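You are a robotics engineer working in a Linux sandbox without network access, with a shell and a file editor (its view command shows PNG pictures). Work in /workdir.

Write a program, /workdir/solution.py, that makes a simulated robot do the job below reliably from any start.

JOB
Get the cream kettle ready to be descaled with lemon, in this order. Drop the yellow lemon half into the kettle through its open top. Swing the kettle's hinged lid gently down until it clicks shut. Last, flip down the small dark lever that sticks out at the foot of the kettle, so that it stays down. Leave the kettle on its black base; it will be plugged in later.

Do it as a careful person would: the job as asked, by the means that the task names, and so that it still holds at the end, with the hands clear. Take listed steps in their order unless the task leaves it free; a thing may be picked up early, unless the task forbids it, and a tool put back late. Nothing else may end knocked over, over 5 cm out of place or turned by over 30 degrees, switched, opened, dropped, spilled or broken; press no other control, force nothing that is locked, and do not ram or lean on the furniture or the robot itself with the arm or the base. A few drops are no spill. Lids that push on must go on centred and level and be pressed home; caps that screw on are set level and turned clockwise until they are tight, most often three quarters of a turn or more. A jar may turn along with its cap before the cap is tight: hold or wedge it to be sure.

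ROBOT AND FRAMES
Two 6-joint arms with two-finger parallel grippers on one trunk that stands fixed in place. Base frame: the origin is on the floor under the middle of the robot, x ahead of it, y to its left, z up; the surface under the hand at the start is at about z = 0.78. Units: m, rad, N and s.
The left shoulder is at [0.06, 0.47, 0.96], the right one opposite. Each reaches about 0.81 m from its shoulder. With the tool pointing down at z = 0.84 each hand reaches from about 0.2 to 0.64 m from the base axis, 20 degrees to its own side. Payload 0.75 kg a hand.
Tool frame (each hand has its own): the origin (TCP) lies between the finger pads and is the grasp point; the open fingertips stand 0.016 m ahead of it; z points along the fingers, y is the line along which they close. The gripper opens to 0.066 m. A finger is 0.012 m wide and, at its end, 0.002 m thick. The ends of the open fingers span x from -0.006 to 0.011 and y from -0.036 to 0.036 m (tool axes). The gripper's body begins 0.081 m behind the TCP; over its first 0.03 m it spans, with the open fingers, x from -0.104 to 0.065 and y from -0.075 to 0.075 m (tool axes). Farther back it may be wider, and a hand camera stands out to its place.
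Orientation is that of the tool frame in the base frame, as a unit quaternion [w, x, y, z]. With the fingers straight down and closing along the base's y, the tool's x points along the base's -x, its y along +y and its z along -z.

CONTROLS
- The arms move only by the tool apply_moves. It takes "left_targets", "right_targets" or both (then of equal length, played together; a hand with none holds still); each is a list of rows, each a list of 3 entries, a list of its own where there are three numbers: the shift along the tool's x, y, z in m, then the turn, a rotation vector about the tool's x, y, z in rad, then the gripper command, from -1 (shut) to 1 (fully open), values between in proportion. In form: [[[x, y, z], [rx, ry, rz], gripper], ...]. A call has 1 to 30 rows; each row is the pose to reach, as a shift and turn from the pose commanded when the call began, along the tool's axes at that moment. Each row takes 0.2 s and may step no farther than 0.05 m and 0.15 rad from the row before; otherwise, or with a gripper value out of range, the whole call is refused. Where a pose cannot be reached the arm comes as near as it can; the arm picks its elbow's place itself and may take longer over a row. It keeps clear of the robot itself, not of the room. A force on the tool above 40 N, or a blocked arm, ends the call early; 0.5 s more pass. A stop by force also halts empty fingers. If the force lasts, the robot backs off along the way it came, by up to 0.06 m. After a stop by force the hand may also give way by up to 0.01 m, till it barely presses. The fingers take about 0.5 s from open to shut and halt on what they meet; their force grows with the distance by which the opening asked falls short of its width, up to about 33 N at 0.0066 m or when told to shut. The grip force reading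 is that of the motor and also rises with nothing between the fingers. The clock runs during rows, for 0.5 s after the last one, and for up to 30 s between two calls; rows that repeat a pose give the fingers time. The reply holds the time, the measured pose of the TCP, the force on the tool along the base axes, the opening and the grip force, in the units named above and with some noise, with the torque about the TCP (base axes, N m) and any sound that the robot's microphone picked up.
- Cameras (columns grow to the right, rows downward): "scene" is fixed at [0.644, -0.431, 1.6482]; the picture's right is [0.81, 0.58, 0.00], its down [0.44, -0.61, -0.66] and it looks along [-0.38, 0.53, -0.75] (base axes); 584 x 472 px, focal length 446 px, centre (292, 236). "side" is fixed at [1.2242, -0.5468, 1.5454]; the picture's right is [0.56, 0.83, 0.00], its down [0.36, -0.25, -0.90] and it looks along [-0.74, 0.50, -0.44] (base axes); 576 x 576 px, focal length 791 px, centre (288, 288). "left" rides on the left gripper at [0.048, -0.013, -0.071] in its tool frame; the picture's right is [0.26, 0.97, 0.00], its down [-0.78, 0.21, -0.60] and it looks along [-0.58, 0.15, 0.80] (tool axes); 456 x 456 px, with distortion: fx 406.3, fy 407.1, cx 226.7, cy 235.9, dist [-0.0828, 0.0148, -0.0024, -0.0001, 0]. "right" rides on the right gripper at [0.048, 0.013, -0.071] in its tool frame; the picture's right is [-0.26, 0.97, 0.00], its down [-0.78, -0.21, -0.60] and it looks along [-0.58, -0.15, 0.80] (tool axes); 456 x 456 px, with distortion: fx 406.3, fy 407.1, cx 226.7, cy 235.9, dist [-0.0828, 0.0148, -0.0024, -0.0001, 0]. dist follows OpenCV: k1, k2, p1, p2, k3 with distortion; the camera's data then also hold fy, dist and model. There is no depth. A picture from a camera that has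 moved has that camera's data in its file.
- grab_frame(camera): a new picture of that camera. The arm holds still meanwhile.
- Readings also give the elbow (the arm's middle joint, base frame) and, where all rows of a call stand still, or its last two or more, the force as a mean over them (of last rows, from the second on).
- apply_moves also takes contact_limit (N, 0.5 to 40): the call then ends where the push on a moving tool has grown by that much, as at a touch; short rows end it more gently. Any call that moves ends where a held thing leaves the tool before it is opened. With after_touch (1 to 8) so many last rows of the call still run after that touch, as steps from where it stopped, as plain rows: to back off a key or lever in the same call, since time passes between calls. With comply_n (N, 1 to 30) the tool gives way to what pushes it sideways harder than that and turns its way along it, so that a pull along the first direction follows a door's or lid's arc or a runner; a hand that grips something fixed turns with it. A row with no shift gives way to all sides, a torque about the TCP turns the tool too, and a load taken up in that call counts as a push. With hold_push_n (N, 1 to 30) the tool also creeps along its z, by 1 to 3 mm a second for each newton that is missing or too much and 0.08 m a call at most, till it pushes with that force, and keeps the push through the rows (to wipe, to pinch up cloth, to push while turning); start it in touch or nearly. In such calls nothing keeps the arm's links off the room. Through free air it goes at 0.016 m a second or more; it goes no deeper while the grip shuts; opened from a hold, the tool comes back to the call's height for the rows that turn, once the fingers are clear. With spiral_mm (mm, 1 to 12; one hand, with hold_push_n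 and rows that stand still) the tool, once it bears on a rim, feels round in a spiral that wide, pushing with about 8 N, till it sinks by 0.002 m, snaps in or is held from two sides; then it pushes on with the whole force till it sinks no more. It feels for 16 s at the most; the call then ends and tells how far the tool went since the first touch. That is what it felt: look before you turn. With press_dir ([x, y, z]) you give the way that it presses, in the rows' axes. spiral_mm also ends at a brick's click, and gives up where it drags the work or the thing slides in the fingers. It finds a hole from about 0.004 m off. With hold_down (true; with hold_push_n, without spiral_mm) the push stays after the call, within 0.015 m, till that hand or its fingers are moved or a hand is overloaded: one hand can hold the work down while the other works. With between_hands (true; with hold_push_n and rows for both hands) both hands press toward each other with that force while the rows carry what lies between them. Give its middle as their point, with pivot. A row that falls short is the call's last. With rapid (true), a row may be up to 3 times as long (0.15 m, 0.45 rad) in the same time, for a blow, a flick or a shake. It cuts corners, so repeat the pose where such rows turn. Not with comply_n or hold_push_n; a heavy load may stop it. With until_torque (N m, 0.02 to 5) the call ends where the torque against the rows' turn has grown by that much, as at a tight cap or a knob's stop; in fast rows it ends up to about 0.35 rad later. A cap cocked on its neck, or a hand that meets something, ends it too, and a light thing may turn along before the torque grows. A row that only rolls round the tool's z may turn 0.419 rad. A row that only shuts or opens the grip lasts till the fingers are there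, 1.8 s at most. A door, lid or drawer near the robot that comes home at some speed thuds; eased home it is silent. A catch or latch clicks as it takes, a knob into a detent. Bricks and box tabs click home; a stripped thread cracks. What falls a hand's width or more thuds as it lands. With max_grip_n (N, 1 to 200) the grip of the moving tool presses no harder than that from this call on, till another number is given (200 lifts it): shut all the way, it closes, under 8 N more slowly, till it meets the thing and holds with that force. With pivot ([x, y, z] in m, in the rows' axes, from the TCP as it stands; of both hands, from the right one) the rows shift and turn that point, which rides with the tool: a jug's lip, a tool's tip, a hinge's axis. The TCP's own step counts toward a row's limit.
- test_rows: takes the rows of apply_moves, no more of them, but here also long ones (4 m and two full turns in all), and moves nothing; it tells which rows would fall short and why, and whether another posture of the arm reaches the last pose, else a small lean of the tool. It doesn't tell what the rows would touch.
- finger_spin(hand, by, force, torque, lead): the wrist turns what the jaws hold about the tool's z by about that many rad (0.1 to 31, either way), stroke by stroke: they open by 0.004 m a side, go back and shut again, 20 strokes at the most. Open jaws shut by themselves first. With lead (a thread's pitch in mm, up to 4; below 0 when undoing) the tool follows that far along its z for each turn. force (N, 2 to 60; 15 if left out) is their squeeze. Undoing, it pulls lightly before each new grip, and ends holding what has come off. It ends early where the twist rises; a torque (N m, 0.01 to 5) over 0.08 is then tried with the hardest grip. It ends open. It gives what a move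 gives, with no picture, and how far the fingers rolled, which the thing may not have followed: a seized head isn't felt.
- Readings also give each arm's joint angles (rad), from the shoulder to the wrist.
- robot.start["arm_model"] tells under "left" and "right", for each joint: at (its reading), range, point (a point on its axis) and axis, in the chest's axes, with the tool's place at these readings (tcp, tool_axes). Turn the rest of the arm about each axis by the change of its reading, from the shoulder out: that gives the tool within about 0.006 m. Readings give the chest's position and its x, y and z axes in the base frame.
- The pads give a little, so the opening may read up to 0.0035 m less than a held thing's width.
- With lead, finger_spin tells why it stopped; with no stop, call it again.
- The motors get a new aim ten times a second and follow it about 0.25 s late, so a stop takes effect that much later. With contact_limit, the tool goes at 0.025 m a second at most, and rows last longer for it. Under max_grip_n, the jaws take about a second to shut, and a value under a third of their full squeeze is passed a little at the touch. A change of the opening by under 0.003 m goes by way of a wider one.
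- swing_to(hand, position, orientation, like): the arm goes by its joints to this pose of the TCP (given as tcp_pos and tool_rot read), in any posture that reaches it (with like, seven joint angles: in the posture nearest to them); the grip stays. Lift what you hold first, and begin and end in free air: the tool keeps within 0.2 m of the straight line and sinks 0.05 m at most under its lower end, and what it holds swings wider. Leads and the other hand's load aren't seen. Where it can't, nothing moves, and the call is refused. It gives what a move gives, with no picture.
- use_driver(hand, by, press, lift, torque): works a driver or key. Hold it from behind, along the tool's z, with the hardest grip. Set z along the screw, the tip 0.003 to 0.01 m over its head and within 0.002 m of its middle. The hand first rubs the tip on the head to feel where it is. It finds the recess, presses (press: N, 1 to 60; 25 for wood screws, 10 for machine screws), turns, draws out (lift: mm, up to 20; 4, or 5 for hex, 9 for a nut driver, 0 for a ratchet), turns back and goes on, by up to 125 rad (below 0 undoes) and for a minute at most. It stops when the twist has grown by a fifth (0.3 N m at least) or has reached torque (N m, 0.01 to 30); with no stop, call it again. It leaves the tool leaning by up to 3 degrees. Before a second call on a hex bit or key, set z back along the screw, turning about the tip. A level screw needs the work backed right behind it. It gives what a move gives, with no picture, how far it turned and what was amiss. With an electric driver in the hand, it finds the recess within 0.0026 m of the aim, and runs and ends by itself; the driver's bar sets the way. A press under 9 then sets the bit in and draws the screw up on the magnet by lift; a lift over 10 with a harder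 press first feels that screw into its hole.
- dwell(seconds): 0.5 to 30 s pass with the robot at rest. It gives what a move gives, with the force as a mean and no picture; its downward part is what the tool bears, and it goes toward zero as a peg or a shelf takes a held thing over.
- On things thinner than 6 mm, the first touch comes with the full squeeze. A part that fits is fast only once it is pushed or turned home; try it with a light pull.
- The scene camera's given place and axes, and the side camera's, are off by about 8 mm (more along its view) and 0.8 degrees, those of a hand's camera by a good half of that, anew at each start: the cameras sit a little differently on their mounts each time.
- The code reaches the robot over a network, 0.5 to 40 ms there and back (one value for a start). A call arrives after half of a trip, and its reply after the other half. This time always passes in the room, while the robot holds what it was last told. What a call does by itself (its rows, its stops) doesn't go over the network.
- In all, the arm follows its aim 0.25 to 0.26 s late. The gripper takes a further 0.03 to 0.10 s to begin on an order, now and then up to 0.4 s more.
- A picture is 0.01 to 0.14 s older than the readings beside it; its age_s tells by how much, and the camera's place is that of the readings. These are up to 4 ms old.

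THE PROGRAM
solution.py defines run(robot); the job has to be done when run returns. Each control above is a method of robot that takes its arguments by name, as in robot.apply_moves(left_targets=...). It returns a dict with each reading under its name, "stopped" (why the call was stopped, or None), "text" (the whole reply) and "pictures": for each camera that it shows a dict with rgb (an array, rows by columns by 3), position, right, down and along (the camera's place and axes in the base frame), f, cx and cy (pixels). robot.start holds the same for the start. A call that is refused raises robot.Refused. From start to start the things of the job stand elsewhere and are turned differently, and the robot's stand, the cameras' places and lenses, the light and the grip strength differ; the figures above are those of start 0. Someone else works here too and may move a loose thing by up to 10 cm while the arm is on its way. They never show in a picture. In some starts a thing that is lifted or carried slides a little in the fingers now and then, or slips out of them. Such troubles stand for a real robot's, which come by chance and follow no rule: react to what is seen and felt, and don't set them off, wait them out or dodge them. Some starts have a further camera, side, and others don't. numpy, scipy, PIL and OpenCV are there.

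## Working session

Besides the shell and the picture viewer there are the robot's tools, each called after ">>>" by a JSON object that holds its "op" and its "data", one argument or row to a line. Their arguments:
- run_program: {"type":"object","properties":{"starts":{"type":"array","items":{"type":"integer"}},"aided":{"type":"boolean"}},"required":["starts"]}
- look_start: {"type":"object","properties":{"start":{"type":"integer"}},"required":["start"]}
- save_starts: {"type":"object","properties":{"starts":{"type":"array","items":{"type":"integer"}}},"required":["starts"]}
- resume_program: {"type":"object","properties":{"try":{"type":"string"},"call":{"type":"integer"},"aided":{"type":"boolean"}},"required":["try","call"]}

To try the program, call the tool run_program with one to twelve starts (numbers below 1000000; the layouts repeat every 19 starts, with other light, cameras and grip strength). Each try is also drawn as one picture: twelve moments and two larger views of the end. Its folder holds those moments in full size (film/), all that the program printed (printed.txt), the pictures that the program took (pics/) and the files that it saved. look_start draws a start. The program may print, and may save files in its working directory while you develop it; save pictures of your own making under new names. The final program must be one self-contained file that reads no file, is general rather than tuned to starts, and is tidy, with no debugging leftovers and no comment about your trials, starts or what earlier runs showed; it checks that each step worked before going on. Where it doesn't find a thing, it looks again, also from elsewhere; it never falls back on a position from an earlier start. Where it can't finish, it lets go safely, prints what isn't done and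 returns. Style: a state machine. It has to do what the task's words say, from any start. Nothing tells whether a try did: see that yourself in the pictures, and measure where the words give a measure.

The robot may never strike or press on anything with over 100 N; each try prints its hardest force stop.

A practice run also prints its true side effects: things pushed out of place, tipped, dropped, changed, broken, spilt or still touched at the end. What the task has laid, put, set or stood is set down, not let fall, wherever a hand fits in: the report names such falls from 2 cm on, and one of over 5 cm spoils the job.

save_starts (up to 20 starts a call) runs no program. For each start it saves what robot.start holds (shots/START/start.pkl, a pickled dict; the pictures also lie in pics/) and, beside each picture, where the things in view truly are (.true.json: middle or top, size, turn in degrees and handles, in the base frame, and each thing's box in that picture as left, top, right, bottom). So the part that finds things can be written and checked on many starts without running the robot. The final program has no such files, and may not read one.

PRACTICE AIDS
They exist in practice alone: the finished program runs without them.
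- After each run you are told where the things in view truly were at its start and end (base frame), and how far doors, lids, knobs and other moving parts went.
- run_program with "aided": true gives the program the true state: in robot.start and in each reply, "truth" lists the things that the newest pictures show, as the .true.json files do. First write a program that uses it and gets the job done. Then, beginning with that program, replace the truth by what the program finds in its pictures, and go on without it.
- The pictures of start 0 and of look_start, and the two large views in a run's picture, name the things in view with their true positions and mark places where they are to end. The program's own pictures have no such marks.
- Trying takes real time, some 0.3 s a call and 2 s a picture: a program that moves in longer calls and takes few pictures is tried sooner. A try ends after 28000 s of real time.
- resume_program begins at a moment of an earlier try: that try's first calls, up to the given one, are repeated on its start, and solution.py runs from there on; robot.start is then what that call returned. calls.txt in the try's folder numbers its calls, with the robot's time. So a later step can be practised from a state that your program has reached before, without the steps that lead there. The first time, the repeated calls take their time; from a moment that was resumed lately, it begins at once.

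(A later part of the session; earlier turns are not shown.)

```bash
cd /workdir; ls; ls src dev runs | head -150; wc -l src/*.py
```

```text
__pycache__
dev
pics
runs
shots
solution.py
src
start0
viz
dev:
build.sh
crop.py
fcal.py
fcal2.py
fing.py
kcal.py
kcal2.py
kfit.pkl
kfit2.pkl
kmod.py
mont.py
mounts.pkl
summ.py
summ2.py
t.py
tl.py
tplan.py
tv1.py
tv2.py
vis.py
wrap.py
x1.py
x2.py
x3.py
x4.py
xlib.py

runs:
002_start6
003_start6
004_start6
005_start15
005_start5
005_start8
008_start0
009_start0
010_start15
010_start18
010_start4
010_start5
010_start8
010_start9
011_start1
011_start10
011_start2
011_start3
011_start5
011_start9
012_start200
012_start201
012_start202
012_start203
012_start204
012_start205
012_start206
012_start207
012_start208
012_start209
012_start210
012_start211

src:
10_vision.py
20_motion.py
30_job.py
  507 src/10_vision.py
  324 src/20_motion.py
  397 src/30_job.py
 1228 total
```

```bash
cd /workdir; cat src/10_vision.py
```

```text
"""Get the kettle ready for descaling: lemon half in, lid shut, lever down.

The fixed cameras tell roughly where things are. Before each step the working
hand fits an outline model of the kettle to its own picture, which tells where
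its fingers truly are, and the step is then made relative to the kettle.

Lengths are in metres and angles in degrees. Poses are 4 x 4 matrices.
"""
import itertools
from collections import Counter, namedtuple
from enum import Enum, auto

import cv2
import numpy as np
from scipy.interpolate import CubicSpline
from scipy.optimize import least_squares
from scipy.spatial import ConvexHull
from scipy.spatial.transform import Rotation

COUNTER_Z = 0.78
WORK_AREA = ((0.20, 0.80), (-0.55, 0.60))
UP = np.array([0.0, 0.0, 1.0])


# ------------------------------------------------------------------ geometry

def unit(v):
    return v / np.maximum(np.linalg.norm(v, axis=-1, keepdims=True), 1e-12)


def turn(axis, degrees):
    return Rotation.from_euler(axis, degrees, degrees=True).as_matrix()


def pose(rotation=np.eye(3), position=(0, 0, 0)):
    matrix = np.eye(4)
    matrix[:3, :3], matrix[:3, 3] = rotation, position
    return matrix


def inverse(matrix):
    return pose(matrix[:3, :3].T, -matrix[:3, :3].T @ matrix[:3, 3])


def apply(matrix, points):
    return np.asarray(points) @ matrix[:3, :3].T + matrix[:3, 3]


def nudge(twist, about):
    """The pose that turns by twist[3:] (rad) about a point and shifts by twist[:3]."""
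    rotation = Rotation.from_rotvec(twist[3:]).as_matrix()
    return pose(rotation, twist[:3] + about - rotation @ about)


def bearing(vector):
    return np.degrees(np.arctan2(vector[1], vector[0]))


def heading(degrees):
    return turn("z", degrees)[:, 0]


def ring(radius, height, angles, centre=0.0):
    return np.stack([centre + radius * np.cos(angles), radius * np.sin(angles),
                     height + 0 * angles], axis=-1)


def lathe(profile, centre=0.0, count=48):
    angles = np.linspace(0, 2 * np.pi, count, endpoint=False)
    return np.vstack([ring(radius, height, angles, centre) for radius, height in profile])


# -------------------------------------------------------------------- shapes
# The kettle's frame: origin on the counter under its axis, x toward the spout.
# An outline has one row per sample: point, tangent, outward direction, contrast
# (1: brighter outside, 0: either way) and the part that it belongs to.

WALL, FOOT, RIM, GAUGE, HANDLE, LID, KNOB, LEVER, BASE, FINGER = range(10)

RIM_Z, RIM_RADIUS, BASE_RADIUS = 0.211, 0.0573, 0.0895
LID_OPEN, LEVER_DOWN = 82.0, 14.0
LEVER_BEARING = 120.0
KNOB_CENTRE = np.array([0.0745, 0.0, 0.0227])
PADDLE_TOP = np.array([0.039, 0.0, 0.004])
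LEMON_RADIUS, LEMON_HEIGHT = 0.0255, 0.033
FULL_OPENING = 0.066


def wall_radius(height):
    return 0.0796 - 0.1112 * (height - 0.0337)


def lid_frame(angle):
    return pose(turn("y", -angle), [-0.062, 0, 0.215])


def lever_frame(angle):
    return pose(turn("z", LEVER_BEARING)) @ pose(turn("y", angle), [0.0726, 0, 0.038])


class Solid:
    """A convex body."""

    def __init__(self, vertices):
        self.vertices = np.array(vertices, float)
        self.faces = np.unique(ConvexHull(self.vertices).equations.round(6), axis=0)

    def hides(self, points, eye, frame=np.eye(4), margin=0.0012):
        """Which of the points lie behind it, seen from the eye."""
        points, eye = apply(inverse(frame), points), apply(inverse(frame), eye)
        height = points @ self.faces[:, :3].T + self.faces[:, 3] + margin
        rate = (eye - points) @ self.faces[:, :3].T
        crossing = -height / np.where(np.abs(rate) < 1e-12, 1e-12, rate)
        enters = np.where(rate < 0, crossing, 0).max(axis=1)
        leaves = np.where(rate >= 0, crossing, 1).min(axis=1)
        return enters < leaves

    def distance(self, points, frame=np.eye(4)):
        """A lower bound on how far each point is from it; negative inside."""
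        points = apply(inverse(frame), points)
        return (points @ self.faces[:, :3].T + self.faces[:, 3]).max(axis=1)

    def outline(self, eye, frame, spacing, contrast, part):
        vertices = apply(frame, self.vertices)
        centre = vertices.mean(axis=0)
        along = unit(centre - eye)
        across = unit(np.cross(along, np.eye(3)[np.abs(along).argmin()]))
        rays = vertices - eye
        flat = rays @ np.array([across, np.cross(along, across)]).T / (rays @ along)[:, None]
        start = ConvexHull(flat).vertices
        end = np.roll(start, -1)
        run = np.r_[0, np.cumsum(np.linalg.norm(flat[end] - flat[start], axis=1))]
        stations = np.arange(0, run[-1], spacing / np.linalg.norm(centre - eye))
        side = np.searchsorted(run, stations, "right") - 1
        share = ((stations - run[side]) / np.diff(run)[side])[:, None]
        tangents = vertices[end[side]] - vertices[start[side]]
        points = vertices[start[side]] + share * tangents
        return edge(points, unit(points - centre), contrast, part, tangents)


def edge(points, outward, contrast, part, tangents=None):
    tangents = np.gradient(points, axis=0) if tangents is None else tangents
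    return np.hstack([points, unit(tangents), np.broadcast_to(outward, points.shape),
                      np.tile([contrast, part], (len(points), 1))])


def tube_outline(spine, radius, eye, contrast, part):
    tangents = np.gradient(spine, axis=0)
    outward = unit(np.cross(tangents, spine - eye))
    return np.vstack([edge(spine + side * radius * outward, side * outward, contrast, part, tangents)
                      for side in (-1, 1)])


BODY_SOLID = Solid(lathe([(0.0796, 0.016), (0.0796, 0.0337), (0.0602, 0.208)], count=32))
BASE_SOLID = Solid(lathe([(BASE_RADIUS, 0.001), (BASE_RADIUS, 0.02)], count=60))
LID_SOLID = Solid(np.minimum(lathe([(0.0566, -0.0047), (0.0576, -0.0012), (0.0566, 0.0022),
                                    (0.0403, 0.0065), (0.0173, 0.0095)], 0.0613, 60), [0.1026, 1, 1]))
KNOB_SOLID = Solid(lathe([(0.0094, 0.0187), (0.0114, 0.0211), (0.0114, 0.0242), (0.0094, 0.0266)],
                         KNOB_CENTRE[0], 36))
PADDLE_SOLID = Solid(list(itertools.product((0.0244, 0.0521), (-0.0128, 0.0128), (-0.0018, 0.0042))))
HANDLE_RADIUS = 0.0105
HANDLE_SPINE = CubicSpline(
    [0, 1, 2, 3, 5.5, 8, 9, 10, 11.5],
    [[-0.084, 0, 0.054], [-0.101, 0, 0.0586], [-0.1194, 0, 0.068], [-0.1255, 0, 0.086],
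     [-0.1242, 0, 0.125], [-0.1222, 0, 0.164], [-0.1175, 0, 0.182], [-0.101, 0, 0.1932],
     [-0.072, 0, 0.1938]])(np.linspace(0, 11.5, 36))
INNER_FLOOR = lathe([(0.056, 0.058)])
LEMON_DOME = lathe([(LEMON_RADIUS * np.cos(a), LEMON_HEIGHT * np.sin(a))
                    for a in np.linspace(0, 1.5, 12)], count=32)


def kettle_outline(eye, lid, lever):
    """The kettle's edges that can be seen from the eye, with lid and lever at these angles."""
    pieces = []
    heights = np.linspace(0.039, 0.183, 22)
    half_turn = np.arccos(np.clip(wall_radius(eye[2]) / max(np.hypot(*eye[:2]), 1e-6), -1, 1))
    for angle in np.arctan2(eye[1], eye[0]) + half_turn * np.array([-1, 1]):
        pieces.append(edge(ring(wall_radius(heights), heights, angle + 0 * heights),
                           [np.cos(angle), np.sin(angle), 0], 0, WALL))
    around = np.linspace(-np.pi, np.pi, 90)
    pieces.append(edge(ring(wall_radius(0.0337), 0.0337, around), UP, 1, FOOT))
    around = np.linspace(-np.pi, np.pi, 64)
    spout = np.exp(-(np.degrees(around) / 17.4) ** 2)
    pieces.append(tube_outline(ring(RIM_RADIUS + 0.0203 * spout, RIM_Z + 0.0013 * spout, around),
                               0.0018, eye, 0, RIM))
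    heights = np.linspace(0.054, 0.158, 16)
    for angle, side in ((np.radians(68), -1), (np.radians(88), 1)):
        pieces.append(edge(ring(wall_radius(heights), heights, angle + 0 * heights),
                           [-side * np.sin(angle), side * np.cos(angle), 0], 1, GAUGE))
    for height, side in ((0.051, -1), (0.161, 1)):
        pieces.append(edge(ring(wall_radius(height), height, np.radians(np.linspace(70, 86, 6))),
                           side * UP, 1, GAUGE))
    pieces += [tube_outline(HANDLE_SPINE, HANDLE_RADIUS, eye, 1, HANDLE),
               LID_SOLID.outline(eye, lid_frame(lid), 0.005, 1, LID),
               KNOB_SOLID.outline(eye, lid_frame(lid), 0.003, 0, KNOB),
               PADDLE_SOLID.outline(eye, lever_frame(lever), 0.003, 0, LEVER),
               BASE_SOLID.outline(eye, np.eye(4), 0.015, 1, BASE)]
    edges = np.vstack(pieces)
    points, part = edges[:, :3], edges[:, 10]
    sight = unit(eye - points)
    facing = (unit(points * [1, 1, 0]) * sight).sum(axis=1) + 0.1 * sight[:, 2]
    hidden = np.isin(part, (FOOT, GAUGE)) & (facing < 0.2)
    hidden |= (part == RIM) & (facing < 0.1) & (eye[2] < RIM_Z + 0.014)
    hidden |= (part != RIM) & BODY_SOLID.hides(points, eye, margin=0.002)
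    hidden |= (part != LID) & LID_SOLID.hides(points, eye, lid_frame(lid))
    hidden |= KNOB_SOLID.hides(points, eye, lid_frame(lid))
    hidden |= PADDLE_SOLID.hides(points, eye, lever_frame(lever))
    return edges[~hidden]


def finger_outline(opening):
    """The fingers' edges as the hand's camera sees them, in the tool frame."""
    lines = [((0.0084, 0.0017, 0.016), (0.0157, 0.0175, -0.02), (1, 0, 0), 30),
             ((0.0084, 0.0, 0.016), (-0.0013, 0.0, 0.016), (0, -1, 0), 12),
             ((-0.0013, 0.0, 0.016), (-0.0177, 0.0045, -0.03), (0, -1, 0), 30)]
    pieces = []
    for side, (start, end, outward, count) in itertools.product((-1, 1), lines):
        points = np.linspace(start, end, count + 2)[1:-1] + [0, opening / 2, 0]
        mirror = np.array([1, side, 1])
        pieces.append(edge(points * mirror, outward * mirror, 1, FINGER))
    return np.vstack(pieces)


def finger_corners(opening):
    """The corners of each finger, in the tool frame."""
    corners = np.array(list(itertools.product((-0.0013, 0.0084), (0, 0.002), (0.016,)))
                       + list(itertools.product((-0.0234, 0.021), (0.005, 0.029), (-0.046,))))
    return [(corners + [0, opening / 2, 0]) * [1, side, 1] for side in (-1, 1)]


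# -------------------------------------------------------------------- vision

Fit = namedtuple("Fit", "camera quality")
Blob = namedtuple("Blob", "centre area width whole")

GOOD_FIT = 0.42
DIRECTIONS = 16


def sample(image, pixels):
    pixels = pixels.astype(np.float32)
    return cv2.remap(image, pixels[..., 0], pixels[..., 1], cv2.INTER_LINEAR)


def edge_strength(grad_x, grad_y, normals, contrast):
    """How much a gradient looks like an edge with this normal, from 0 to 1."""
    across = grad_x * normals[..., 0] + grad_y * normals[..., 1]
    along = np.abs(grad_x * normals[..., 1] - grad_y * normals[..., 0])
    excess = np.maximum(np.where(contrast == 0, np.abs(across), across) - along, 0)
    return excess / (excess + 0.15)


class View:
    """A picture without its lens distortion, ready for matching outlines.

    The methods take "camera" as the camera's pose in the frame of the points given.
    """

    def __init__(self, picture):
        self.focal = np.array([picture["f"], picture.get("fy") or picture["f"]], float)
        self.middle = np.array([picture["cx"], picture["cy"]], float)
        self.rgb = np.ascontiguousarray(picture["rgb"], np.uint8)
        if picture.get("dist") is not None:
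            lens = np.vstack([np.c_[np.diag(self.focal), self.middle], UP])
            self.rgb = cv2.undistort(self.rgb, lens, np.array(picture["dist"], float))
        axes = np.array([picture["right"], picture["down"], picture["along"]], float).T
        self.camera = pose(Rotation.from_matrix(axes).as_matrix(), picture["position"])
        self.size = np.array(self.rgb.shape[1::-1])
        self.covered = np.zeros(self.rgb.shape[:2], np.uint8)
        shade = np.sqrt(cv2.GaussianBlur(self.rgb.astype(np.float32).mean(axis=2), (0, 0), 1.0) + 8)
        self.grad_x = cv2.Sobel(shade, cv2.CV_32F, 1, 0) / 8
        self.grad_y = cv2.Sobel(shade, cv2.CV_32F, 0, 1) / 8

    def pixels(self, local):
        return local[..., :2] / np.maximum(local[..., 2:], 1e-3) * self.focal + self.middle

    def project(self, camera, points):
        return self.pixels(apply(inverse(camera), points))

    def ray(self, camera, pixel):
        return camera[:3, :3] @ unit(np.r_[(np.array(pixel) - self.middle) / self.focal, 1])

    def cover(self, camera, bodies):
        """Leave out what these convex bodies hide."""
        for corners in bodies:
            hull = cv2.convexHull(self.project(camera, corners).astype(np.int32))
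            cv2.fillConvexPoly(self.covered, hull, 255)
        self.covered = cv2.dilate(self.covered, np.ones((9, 9), np.uint8))

    def shows(self, pixels):
        inside = ((pixels > 3) & (pixels < self.size - 4)).all(axis=-1)
        return inside & (sample(self.covered, np.clip(pixels, 0, self.size)[None])[0] == 0)

    def trace(self, camera, edges):
        """The pixels of an outline, and its outward normals there."""
        points = edges[:, :3]
        pixels = self.project(camera, points)
        tangents = unit(self.project(camera, points + 1e-4 * edges[:, 3:6]) - pixels)
        normals = tangents[:, ::-1] * [1, -1]
        outward = self.project(camera, points + 1e-4 * edges[:, 6:9]) - pixels
        return pixels, np.where((outward * normals).sum(axis=1, keepdims=True) < 0, -normals, normals)

    def match(self, pixels, normals, contrast, reach):
        """For each sample: how far off the likeliest edge lies (px), and how likely it is."""
        offsets = np.arange(-np.ceil(2.5 * reach) - 1, np.ceil(2.5 * reach) + 1.1, 0.5)
        probes = pixels[:, None] + offsets[:, None] * normals[:, None]
        strength = edge_strength(sample(self.grad_x, probes), sample(self.grad_y, probes),
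                                 normals[:, None], contrast[:, None])
        before, here, after = strength[:, :-2], strength[:, 1:-1], strength[:, 2:]
        peaks = offsets[1:-1] + np.clip(0.25 * (before - after)
                                        / np.minimum(before - 2 * here + after, -1e-9), -0.25, 0.25)
        likely = here * (here >= before) * (here > after) * np.exp(-0.5 * (peaks / reach) ** 2)
        best = np.arange(len(pixels)), likely.argmax(axis=1)
        return peaks[best], likely[best]

    def support(self, camera, edges, least=40):
        """How well the visible part of an outline lies on edges, from 0 to 1."""
        pixels, normals = self.trace(camera, edges)
        seen = self.shows(pixels)
        if not seen.any():
            return 0.0
        likely = self.match(pixels[seen], normals[seen], edges[seen, 9], 1.5)[1]
        return likely.sum() / max(seen.sum(), least)

    def edge_maps(self, slack):
        """Edge strength within slack pixels: a map for each direction, then for each pair."""
        disc = cv2.getStructuringElement(cv2.MORPH_ELLIPSE, (2 * slack + 1,) * 2)
        maps = []
        for angle in np.arange(DIRECTIONS) * 2 * np.pi / DIRECTIONS:
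            normal = np.array([np.cos(angle), np.sin(angle)], np.float32)
            strength = edge_strength(self.grad_x, self.grad_y, normal, 1) * (self.covered == 0)
            maps.append(cv2.GaussianBlur(cv2.dilate(strength, disc), (0, 0), slack * 0.7))
        half = DIRECTIONS // 2
        maps = np.array(maps + [np.maximum(a, b) for a, b in zip(maps[:half], maps[half:])])
        maps -= 0.8 * maps.mean(axis=(1, 2), keepdims=True)
        maps[:, [0, -1], :] = maps[:, :, [0, -1]] = maps[:, self.covered > 0] = 0
        return maps

    def rate(self, maps, camera, edges, twists, about):
        """A rough score for the outline under each of many nudges of the camera."""
        normals = self.trace(camera, edges)[1]
        index = np.rint(np.arctan2(normals[:, 1], normals[:, 0]) / (2 * np.pi) * DIRECTIONS).astype(int)
        index = np.where(edges[:, 9] == 0, DIRECTIONS + index % (DIRECTIONS // 2), index % DIRECTIONS)
        scores = []
        for batch in np.array_split(twists, 1 + len(twists) // 2000):
            turns = Rotation.from_rotvec(batch[:, 3:]).as_matrix()
            moved = (edges[:, :3] - about - batch[:, None, :3]) @ turns + about
            pixels = np.clip(self.project(camera, moved) + 0.5, 0, self.size - 1).astype(int)
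            scores.append(maps[index, pixels[..., 1], pixels[..., 0]].mean(axis=1))
        return np.concatenate(scores)

    def refine(self, camera, outline, about, doubt, twist):
        """Improve a nudge of the camera till the outline lies on the picture's edges."""
        twist = twist.copy()
        for reach in (4, 3, 2, 1.5):
            edges = outline((nudge(twist, about) @ camera)[:3, 3])
            for _ in range(3):
                moved = nudge(twist, about) @ camera
                pixels, normals = self.trace(moved, edges)
                seen = self.shows(pixels)
                if seen.sum() < 20:
                    return Fit(moved, 0.0)
                pixels, normals, points = pixels[seen], normals[seen], edges[seen, :3]
                offsets, likely = self.match(pixels, normals, edges[seen, 9], reach)
                slopes = np.array([
                    ((self.project(nudge(twist + step, about) @ camera, points) - pixels)
                     * normals).sum(axis=1) / 1e-5 for step in 1e-5 * np.eye(6)])
                weighted = slopes * 0.2 * likely / (1 + (offsets / (0.6 * reach)) ** 2)
                twist += np.linalg.solve(weighted @ slopes.T + np.diag(doubt ** -2.0),
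                                         weighted @ offsets - twist / doubt ** 2)
        moved = nudge(twist, about) @ camera
        strain = 0.002 * np.sum((twist / doubt) ** 2)
        return Fit(moved, self.support(moved, outline(moved[:3, 3])) - strain)

    def align(self, camera, outline, about, shift_doubt, turn_doubt):
        """The camera pose near the given one at which outline(eye) fits best."""
        doubt = np.repeat([shift_doubt, np.radians(turn_doubt)], 3)
        edges = outline(camera[:3, 3])
        edges = edges[(np.abs(self.project(camera, edges[:, :3]) - self.middle) < 0.65 * self.size).all(axis=1)]
        if len(edges) < 40:
            return Fit(camera, 0.0)
        edges = edges[::max(1, len(edges) // 130)]
        random = np.random.default_rng(0)
        twists = np.zeros((1, 6))
        for slack, count, scatter, keep in ((6, 20000, 1.1, 60), (4, 120, 0.25, 40), (2, 120, 0.1, 200)):
            twists = np.vstack([twists, np.repeat(twists, count, axis=0)
                                + scatter * doubt * random.standard_normal((count * len(twists), 6))])
            scores = self.rate(self.edge_maps(slack), camera, edges, twists, about)
            twists = twists[np.argsort(0.001 * ((twists / doubt) ** 2).sum(axis=1) - scores)[:keep]]
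        starts = [np.zeros(6)]
        for twist in twists:
            if len(starts) < 5 and all(np.linalg.norm((twist - other) / doubt) > 0.6 for other in starts):
                starts.append(twist)
        return max((self.refine(camera, outline, about, doubt, twist) for twist in starts),
                   key=lambda fit: fit.quality)

    def yellow_blobs(self):
        """The yellow patches, each with the glare on it unless that runs on into its surroundings."""
        red, green, blue = cv2.split(cv2.GaussianBlur(self.rgb, (0, 0), 0.8).astype(np.float32))
        yellow = (np.minimum(red, green) - blue > 0.42 * red + 8) & (green > 0.68 * red) & (green < 1.15 * red)
        glare = np.minimum(red, green) > 215
        wholes = contours(yellow | glare)
        blobs = set()
        for contour in contours(yellow):
            width = 2 * cv2.minEnclosingCircle(contour)[1]
            for whole in wholes:
                if (cv2.pointPolygonTest(whole, contour[0].tolist(), False) >= 0
                        and cv2.minEnclosingCircle(whole)[1] < 0.75 * width):
                    contour, width = whole, 2 * cv2.minEnclosingCircle(whole)[1]
                    break
            centre, area = centre_and_area(contour)
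            if area > max(20, 0.25 * width ** 2):
                blobs.add(Blob(tuple(centre), area, width, self.shows(contour).all()))
        return sorted(blobs, key=lambda blob: -blob.area)


def contours(mask):
    mask = cv2.morphologyEx(mask.astype(np.uint8), cv2.MORPH_OPEN, np.ones((3, 3), np.uint8))
    return [contour[:, 0].astype(np.float32)
            for contour in cv2.findContours(mask, cv2.RETR_EXTERNAL, cv2.CHAIN_APPROX_NONE)[0]]


def centre_and_area(pixels):
    moments = cv2.moments(cv2.convexHull(pixels.astype(np.float32)))
    return np.array([moments["m10"], moments["m01"]]) / max(moments["m00"], 1e-9), moments["m00"]


def search_kettle(view, camera, lid, lever):
    """The kettle's pose anywhere in the work area, and how well it fits."""
    def outline(eye):
        return kettle_outline(eye, lid, lever)

    def rate_around(maps, place, yaw, shifts, parts):
        local = inverse(pose(turn("z", yaw), place)) @ camera
        edges = outline(local[:3, 3])
        twists = np.c_[-shifts @ turn("z", yaw), np.zeros_like(shifts)]
        return view.rate(maps, local, edges[np.isin(edges[:, 10], parts)], twists, np.zeros(3))

    def grid(half, count):
        steps = np.linspace(-half, half, count)
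        return np.array(list(itertools.product(steps, steps, [0.0])))

    distance = np.linalg.norm(camera[:3, 3] - [np.mean(WORK_AREA[0]), 0, COUNTER_Z])
    maps = view.edge_maps(int(np.clip(0.005 * view.focal[0] / distance + 0.5, 2, 6)))
    places, scores = [], []
    for x, y in itertools.product(*(np.arange(low + 0.05, high, 0.1) for low, high in WORK_AREA)):
        cell = np.array([x, y, COUNTER_Z])
        if view.shows(view.project(camera, cell + np.outer([0.05, 0.2], UP))).any():
            places += list(cell + grid(0.046, 13))
            scores += list(rate_around(maps, cell, bearing(camera[:3, 3] - cell), grid(0.046, 13),
                                       (WALL, FOOT, RIM)))
    peaks = []
    for index in np.argsort(scores)[::-1]:
        if all(np.linalg.norm(places[index] - peak) > 0.03 for peak in peaks):
            peaks.append(places[index])
        if len(peaks) == 6:
            break
    guesses = []
    for place, yaw in itertools.product(peaks, range(0, 360, 12)):
        scores = rate_around(maps, place, yaw, grid(0.018, 7), range(BASE))
        guesses.append((scores.max(), pose(turn("z", yaw), place + grid(0.018, 7)[scores.argmax()])))
    guesses.sort(key=lambda guess: -guess[0])
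    doubt = np.r_[0.02, 0.02, 0.01, np.radians([0.8, 0.8, 10])]
    fits = [view.refine(inverse(guess) @ camera, outline, np.zeros(3), doubt, np.zeros(6))
            for _, guess in guesses[:4]]
    if not fits:
        return None, 0.0
    best = max(fits, key=lambda fit: fit.quality)
    found = camera @ inverse(best.camera)
    return pose(turn("z", bearing(found[:3, 0])), [*found[:2, 3], COUNTER_Z]), best.quality


def find_lemons(view, camera):
    """Yellow things of the lemon's size on the counter, likeliest first: (foot's middle, blob)."""
    found = []
    for blob in view.yellow_blobs():
        ray = view.ray(camera, blob.centre)
        if ray[2] > -0.1:
            continue
        distance = (COUNTER_Z + 0.4 * LEMON_HEIGHT - camera[2, 3]) / ray[2]
        foot = np.r_[(camera[:3, 3] + distance * ray)[:2], COUNTER_Z]
        size = blob.width / view.focal[0] * distance * (ray @ camera[:3, 2]) ** 1.5 / (2 * LEMON_RADIUS)
        if 0.55 < size < 1.45 and all(low < value < high for value, (low, high) in zip(foot, WORK_AREA)):
            found.append((abs(size - 1), foot, blob))
    return [(foot, blob) for _, foot, blob in sorted(found, key=lambda item: item[0])]


def fit_lemon(view, camera, foot, blob):
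    """Where a lemon half, cut face down, must stand to fill this blob."""
    eye = camera[:3, 3]
    for _ in range(8):
        centre, area = centre_and_area(view.project(camera, foot + LEMON_DOME))
        ray = unit(foot - eye) + view.ray(camera, blob.centre) - view.ray(camera, centre)
        foot = eye + unit(ray) * np.linalg.norm(foot - eye) * np.sqrt(area / blob.area)
    return foot


def yellow_share(view, camera, border):
    """How much of the area within a border is yellower than the rest of it, however dim."""
    area = np.zeros_like(view.covered)
    cv2.fillConvexPoly(area, view.project(camera, border).astype(np.int32), 1)
    area = (area > 0) & (view.covered == 0)
    if not area.any():
        return 0.0
    red, green, blue = cv2.split(cv2.GaussianBlur(view.rgb.astype(np.float32), (0, 0), 2))
    tint = ((np.minimum(red, green) - blue) / (red + 6))[area]
    return np.mean(tint > np.median(tint) + 0.2)
```

```bash
cd /workdir; cat src/20_motion.py
```

```text
class Kettle:
    """Where the kettle stands, and the angles of its lid and lever."""

    def __init__(self, frame, lid=LID_OPEN, lever=0.0):
        self.frame, self.lid, self.lever = frame, lid, lever

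    @property
    def foot(self):
        return self.frame[:3, 3]

    @property
    def mouth(self):
        return self.foot + RIM_Z * UP

    @property
    def facing(self):
        return bearing(self.frame[:3, 0])

    def knob(self, angle):
        return apply(self.frame @ lid_frame(angle), KNOB_CENTRE)

    def paddle(self, angle):
        return apply(self.frame @ lever_frame(angle), PADDLE_TOP)

    def clearance(self, points):
        points = apply(inverse(self.frame), points)
        handle_and_spout = np.vstack([HANDLE_SPINE, [0.07, 0, RIM_Z - 0.005]])
        return min(BODY_SOLID.distance(points).min(), BASE_SOLID.distance(points).min(),
                   LID_SOLID.distance(points, lid_frame(self.lid)).min(),
                   PADDLE_SOLID.distance(points, lever_frame(self.lever)).min(),
                   np.linalg.norm(points[:, None] - handle_and_spout, axis=2).min() - HANDLE_RADIUS)

    def in_line_with_mouth(self, view, camera, blob):
        eye, ray = camera[:3, 3], view.ray(camera, blob.centre)
        crossing = eye + ray * (self.mouth[2] - eye[2]) / min(ray[2], -1e-6)
        return np.linalg.norm(crossing - self.mouth) < RIM_RADIUS

    def shows_lemon(self, view, camera):
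        return yellow_share(view, camera, self.foot + INNER_FLOOR) > 0.012

    def likeliest(self, view, camera, parts, settings):
        """The (lid, lever) angles among the settings at which these parts fit the view best."""
        camera = inverse(self.frame) @ camera

        def support(setting):
            edges = kettle_outline(camera[:3, 3], *setting)
            return view.support(camera, edges[np.isin(edges[:, 10], parts)], least=20)

        return max(settings, key=support)


# ---------------------------------------------------------------------- arms
# A stance is [x, y, z, azimuth, tilt, roll]: the fingers lean from straight down
# by tilt toward the azimuth, and the hand is rolled about them. A route is a
# list of stances.

Pace = namedtuple("Pace", "shift turn")

BRISK, STEADY, GENTLE = Pace(0.03, 8.0), Pace(0.018, 4.5), Pace(0.005, 2.0)
ARM_LINK, HAND_LENGTH = 0.303, 0.2
TRAVEL_Z = COUNTER_Z + 0.38
SAG, SLACK, MOST_LEAD = 0.003, 0.0008, 0.025
HAND_BODY = np.array(
    [(x, y, z) for x, half in ((-0.104, 0.03), (-0.07, 0.035), (-0.035, 0.06), (0, 0.075),
                               (0.033, 0.06), (0.065, 0.03))
     for y in np.linspace(-half, half, 5) for z in (-0.081, -0.111)]
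    + list(itertools.product((-0.04, 0.04), (-0.04, 0.04), (-0.15, -0.2))))


class Setback(Exception):
    """A step did not go as it should."""


class KettleLost(Setback):
    """A hand's camera does not show the kettle where it was thought to be."""


def stance(point, azimuth, tilt, roll=0.0, held_at=(0, 0, 0)):
    """The stance that brings the tool's point held_at to the given point."""
    at = np.r_[point, azimuth, tilt, roll].astype(float)
    at[:3] -= tool_frame(at)[:3, :3] @ held_at
    return at


def tool_frame(at):
    return pose(turn("ZYZ", [at[3], 180 - at[4], at[5]]), at[:3])


def shifted(at, up=0.0, back=0.0):
    return at + np.r_[up * UP - back * heading(at[3]), 0, 0, 0]


def raised(at, height):
    return shifted(at, up=max(height - at[2], 0))


def fill_in(route, pace):
    """The stances along a route, one step apart, without the first."""
    path = []
    for start, end in zip(route, route[1:]):
        steps = max(np.linalg.norm((end - start)[:3]) / pace.shift,
                    np.linalg.norm((end - start)[3:]) / pace.turn, 1)
        path += list(np.linspace(start, end, int(np.ceil(steps)) + 1)[1:])
    return path


def steps_between(start, end):
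    """Poses up to the end one, each within a row's reach of the one before."""
    shift = end[:3, 3] - start[:3, 3]
    spin = Rotation.from_matrix(end[:3, :3] @ start[:3, :3].T).as_rotvec()
    count = int(max(np.linalg.norm(shift) / 0.036, np.linalg.norm(spin) / 0.145)) + 1
    return [nudge(np.r_[shift, spin] * step / count, start[:3, 3]) @ start for step in range(1, count + 1)]


class Arm:
    """One arm and its camera.

    Stances are true poses. The readings differ from them by errors that sight()
    measures, and the command must lead the readings to overcome the joints' friction.
    """

    def __init__(self, robot, side):
        self.robot, self.side = robot, side
        self.outward = 1 if side == "left" else -1
        self.shoulder = np.add(robot.start["chest position"], robot.start["arm_model"][side]["point"][1])
        self.take_reading(robot.start)
        self.forget_errors()
        self.command, self.lead, self.opening = self.reading, np.zeros(3), FULL_OPENING
        self.at = stance(self.reading[:3, 3], bearing(-self.reading[:3, 0]), 0)
        self.given_mount = inverse(self.reading) @ View(robot.start["pictures"][side]).camera
        self.mount, self.finger_pictures = self.given_mount, []
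        self.clicks = 0

    # Readings

    def take_reading(self, reply):
        w, x, y, z = reply[self.side + "_tool_rot"]
        self.reading = pose(Rotation.from_quat([x, y, z, w]).as_matrix(), reply[self.side + "_tcp_pos"])
        self.width = reply[self.side + "_grip_width"]

    def listen(self, reply):
        self.clicks += sum("heard" in line and "click" in line for line in reply["text"].splitlines())

    def forget_errors(self):
        self.turn_error, self.shift_error = np.eye(3), np.zeros(3)

    @property
    def tool(self):
        return pose(self.turn_error @ self.reading[:3, :3], self.reading[:3, 3] + self.shift_error)

    @property
    def mount_known(self):
        return self.mount is not self.given_mount

    def as_read(self, at):
        return pose(self.turn_error.T @ tool_frame(at)[:3, :3], at[:3] - self.shift_error)

    def bearing_to(self, point):
        return bearing(point - self.shoulder)

    def holds(self, widths):
        return self.opening == 0 and widths[0] < self.width < widths[1]

    # Seeing

    def picture(self):
        reply = self.robot.grab_frame(camera=self.side)
        self.listen(reply)
        return reply["pictures"][self.side]

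    def look(self):
        """A new view from the hand, and the camera's true pose."""
        view = View(self.picture())
        view.cover(self.mount, finger_corners(self.width))
        self.reading = view.camera @ inverse(self.given_mount)
        return view, self.tool @ self.mount

    def find_mount(self, kettle):
        """Find the camera's place on the hand from the open fingers, with the backdrops averaged out."""
        for inward, tilt in ((10, 30), (15, 55), (30, 65), (40, 45), (0, 65), (-15, 55), (20, 10)):
            self.travel(self.lookout(0.24 + 0.002 * tilt, inward, tilt), kettle)
            self.finger_pictures.append(self.picture())
            if len(self.finger_pictures) >= 4:
                blend = np.mean([picture["rgb"] for picture in self.finger_pictures], axis=0)
                fit = View(dict(self.finger_pictures[0], rgb=blend)).align(
                    self.given_mount, lambda eye: finger_outline(self.width), self.given_mount[:3, 3], 0.004, 0.35)
                if fit.quality > 0.5:
                    self.mount = fit.camera
                if fit.quality > 0.65:
                    return

    def sight(self, kettle, shift_doubt, turn_doubt, without=()):
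        """Measure the readings' errors on the kettle. Gives the view and the camera's true pose."""
        def outline(eye):
            edges = kettle_outline(eye, kettle.lid, kettle.lever)
            return edges[~np.isin(edges[:, 10], without)]

        view, camera = self.look()
        local = inverse(kettle.frame)
        fit = view.align(local @ camera, outline, apply(local, self.tool[:3, 3]), shift_doubt, turn_doubt)
        if fit.quality < GOOD_FIT:
            raise KettleLost(f"the {self.side} camera doesn't show the kettle as expected")
        tool = kettle.frame @ fit.camera @ inverse(self.mount)
        self.turn_error = tool[:3, :3] @ self.reading[:3, :3].T
        self.shift_error = tool[:3, 3] - self.reading[:3, 3]
        return view, kettle.frame @ fit.camera

    # Planning

    def reaches(self, at, spare):
        """Whether the joints can take this stance, with so much stretch to spare."""
        unrolled = self.as_read(np.r_[at[:5], 0])
        wrist = apply(unrolled, [0, 0, -HAND_LENGTH]) - self.shoulder
        span = np.linalg.norm(wrist)
        if not 0.15 < span < 2 * ARM_LINK - spare:
            return False
        rise, bend = np.degrees([np.arcsin(wrist[2] / span), np.arccos(span / (2 * ARM_LINK))])
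        hand = turn("ZY", [bearing(wrist), 90 - rise + bend]).T @ unrolled[:3, :3]
        pitch = np.degrees(np.arccos(hand[2, 2]))
        spin, roll = bearing(hand[:, 2]), bearing(hand[2] * [-1, 1, 1]) + at[5]
        return 8 < pitch < 124 and abs(spin) < 120 and abs(roll) < 172 and rise + bend > 12

    def room(self, path, kettle, with_fingers):
        """How near the hand comes to the kettle along a path."""
        points = HAND_BODY
        if with_fingers:
            points = np.vstack([points] + [np.linspace(corners[:4], corners[4:], 5).reshape(-1, 3)
                                           for corners in finger_corners(self.width)])
        return kettle.clearance(np.vstack([apply(tool_frame(at), points) for at in path]))

    def choose(self, routes, kettle, spares=(0.05, 0.03, 0.015), with_fingers=True):
        """The first route with ample room and stretch to spare, else the roomiest that will do."""
        paths = [(route, fill_in(route, BRISK) or route) for route in routes]
        best, most = None, 0.002
        for spare, (route, path) in itertools.product(spares, paths):
            if all(self.reaches(at, spare) for at in path[::-1]):
                room = self.room(path, kettle, with_fingers) if kettle else np.inf
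                if room > 0.016:
                    return route
                if room > most:
                    best, most = route, room
        return best

    # Moving

    def follow(self, route, pace):
        poses = [self.command]
        for at in fill_in([self.at, *route], pace):
            poses += steps_between(poses[-1], pose(position=self.lead) @ self.as_read(at))
        self.at = route[-1]
        self.play(poses[1:] + poses[-1:])

    def play(self, poses, **options):
        for first in range(0, len(poses), 30):
            batch = poses[first:first + 30]
            rows = [[step[:3, 3].tolist(), Rotation.from_matrix(step[:3, :3]).as_rotvec().tolist(),
                     2 * self.opening / FULL_OPENING - 1] for step in inverse(self.command) @ batch]
            reply = self.robot.apply_moves(**{self.side + "_targets": rows}, **options)
            self.take_reading(reply)
            self.listen(reply)
            self.command = batch[-1]
            if reply["stopped"]:
                self.stay()
                raise Setback(f"the {self.side} arm stopped: {reply['stopped']}")

    def stay(self):
        """Take the pose in which the arm has come to rest as the commanded one."""
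        def mismatch(angles):
            wrong = self.tool[:3, :3].T @ tool_frame(np.r_[0, 0, 0, angles])[:3, :3]
            return np.r_[Rotation.from_matrix(wrong).as_rotvec(degrees=True), 0.05 * (angles - self.at[3:])]

        self.command, self.lead = self.reading, np.zeros(3)
        self.at = np.r_[self.tool[:3, 3], least_squares(mismatch, self.at[3:]).x]

    def grip(self, opening, force=200):
        self.opening = opening
        self.play([self.command] * 3, max_grip_n=force)

    def relax(self):
        """Lead the command by no more than the arm sags; friction keeps the tool where it is."""
        self.lead = SAG * UP
        self.follow([self.at], STEADY)

    def step_to(self, goal, share=0.8):
        """Make a short move, leading the command by a share of what the tool has fallen short."""
        short = self.at[:3] - self.tool[:3, 3]
        short -= np.clip(short, -SLACK, SLACK)
        self.lead = np.clip(self.lead + share * short, -MOST_LEAD, MOST_LEAD)
        self.follow([goal], GENTLE)

    def creep_to(self, goal, tolerance=0.002):
        for at in fill_in([self.at, goal], Pace(0.012, 5)):
            self.step_to(at)
        for _ in range(4):
            if np.linalg.norm(goal[:3] - self.tool[:3, 3]) > tolerance:
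                self.step_to(goal, 1.0)

    def withdraw(self, up, back):
        self.lead = np.zeros(3)
        self.follow([shifted(self.at, up, back)], STEADY)

    def travel(self, goal, kettle, pace=BRISK):
        """Go through free air, round the kettle."""
        up, over = raised(self.at, TRAVEL_Z), raised(goal, TRAVEL_Z)
        level = raised(self.at, goal[2]), raised(goal, self.at[2])
        back = shifted(self.at, 0.03, 0.1)
        ways = [[], level, [up], [over], [up, over], [back], [back, over]]
        route = self.choose([[self.at, *way, goal] for way in ways], kettle, spares=(0.004,))
        if route is None:
            raise Setback(f"the {self.side} hand has no clear way")
        self.lead = np.zeros(3)
        self.follow(route[1:], pace)

    def lookout(self, distance, inward, tilt=10):
        """A stance high over the counter, so far from the shoulder and turned so far inward."""
        azimuth = -inward * self.outward
        return stance([*(self.shoulder + distance * heading(azimuth))[:2], TRAVEL_Z], azimuth, tilt)

    def park(self, kettle):
        goal = self.lookout(0.26, 10)
        if not np.allclose(self.at, goal):
            self.travel(goal, kettle)
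```

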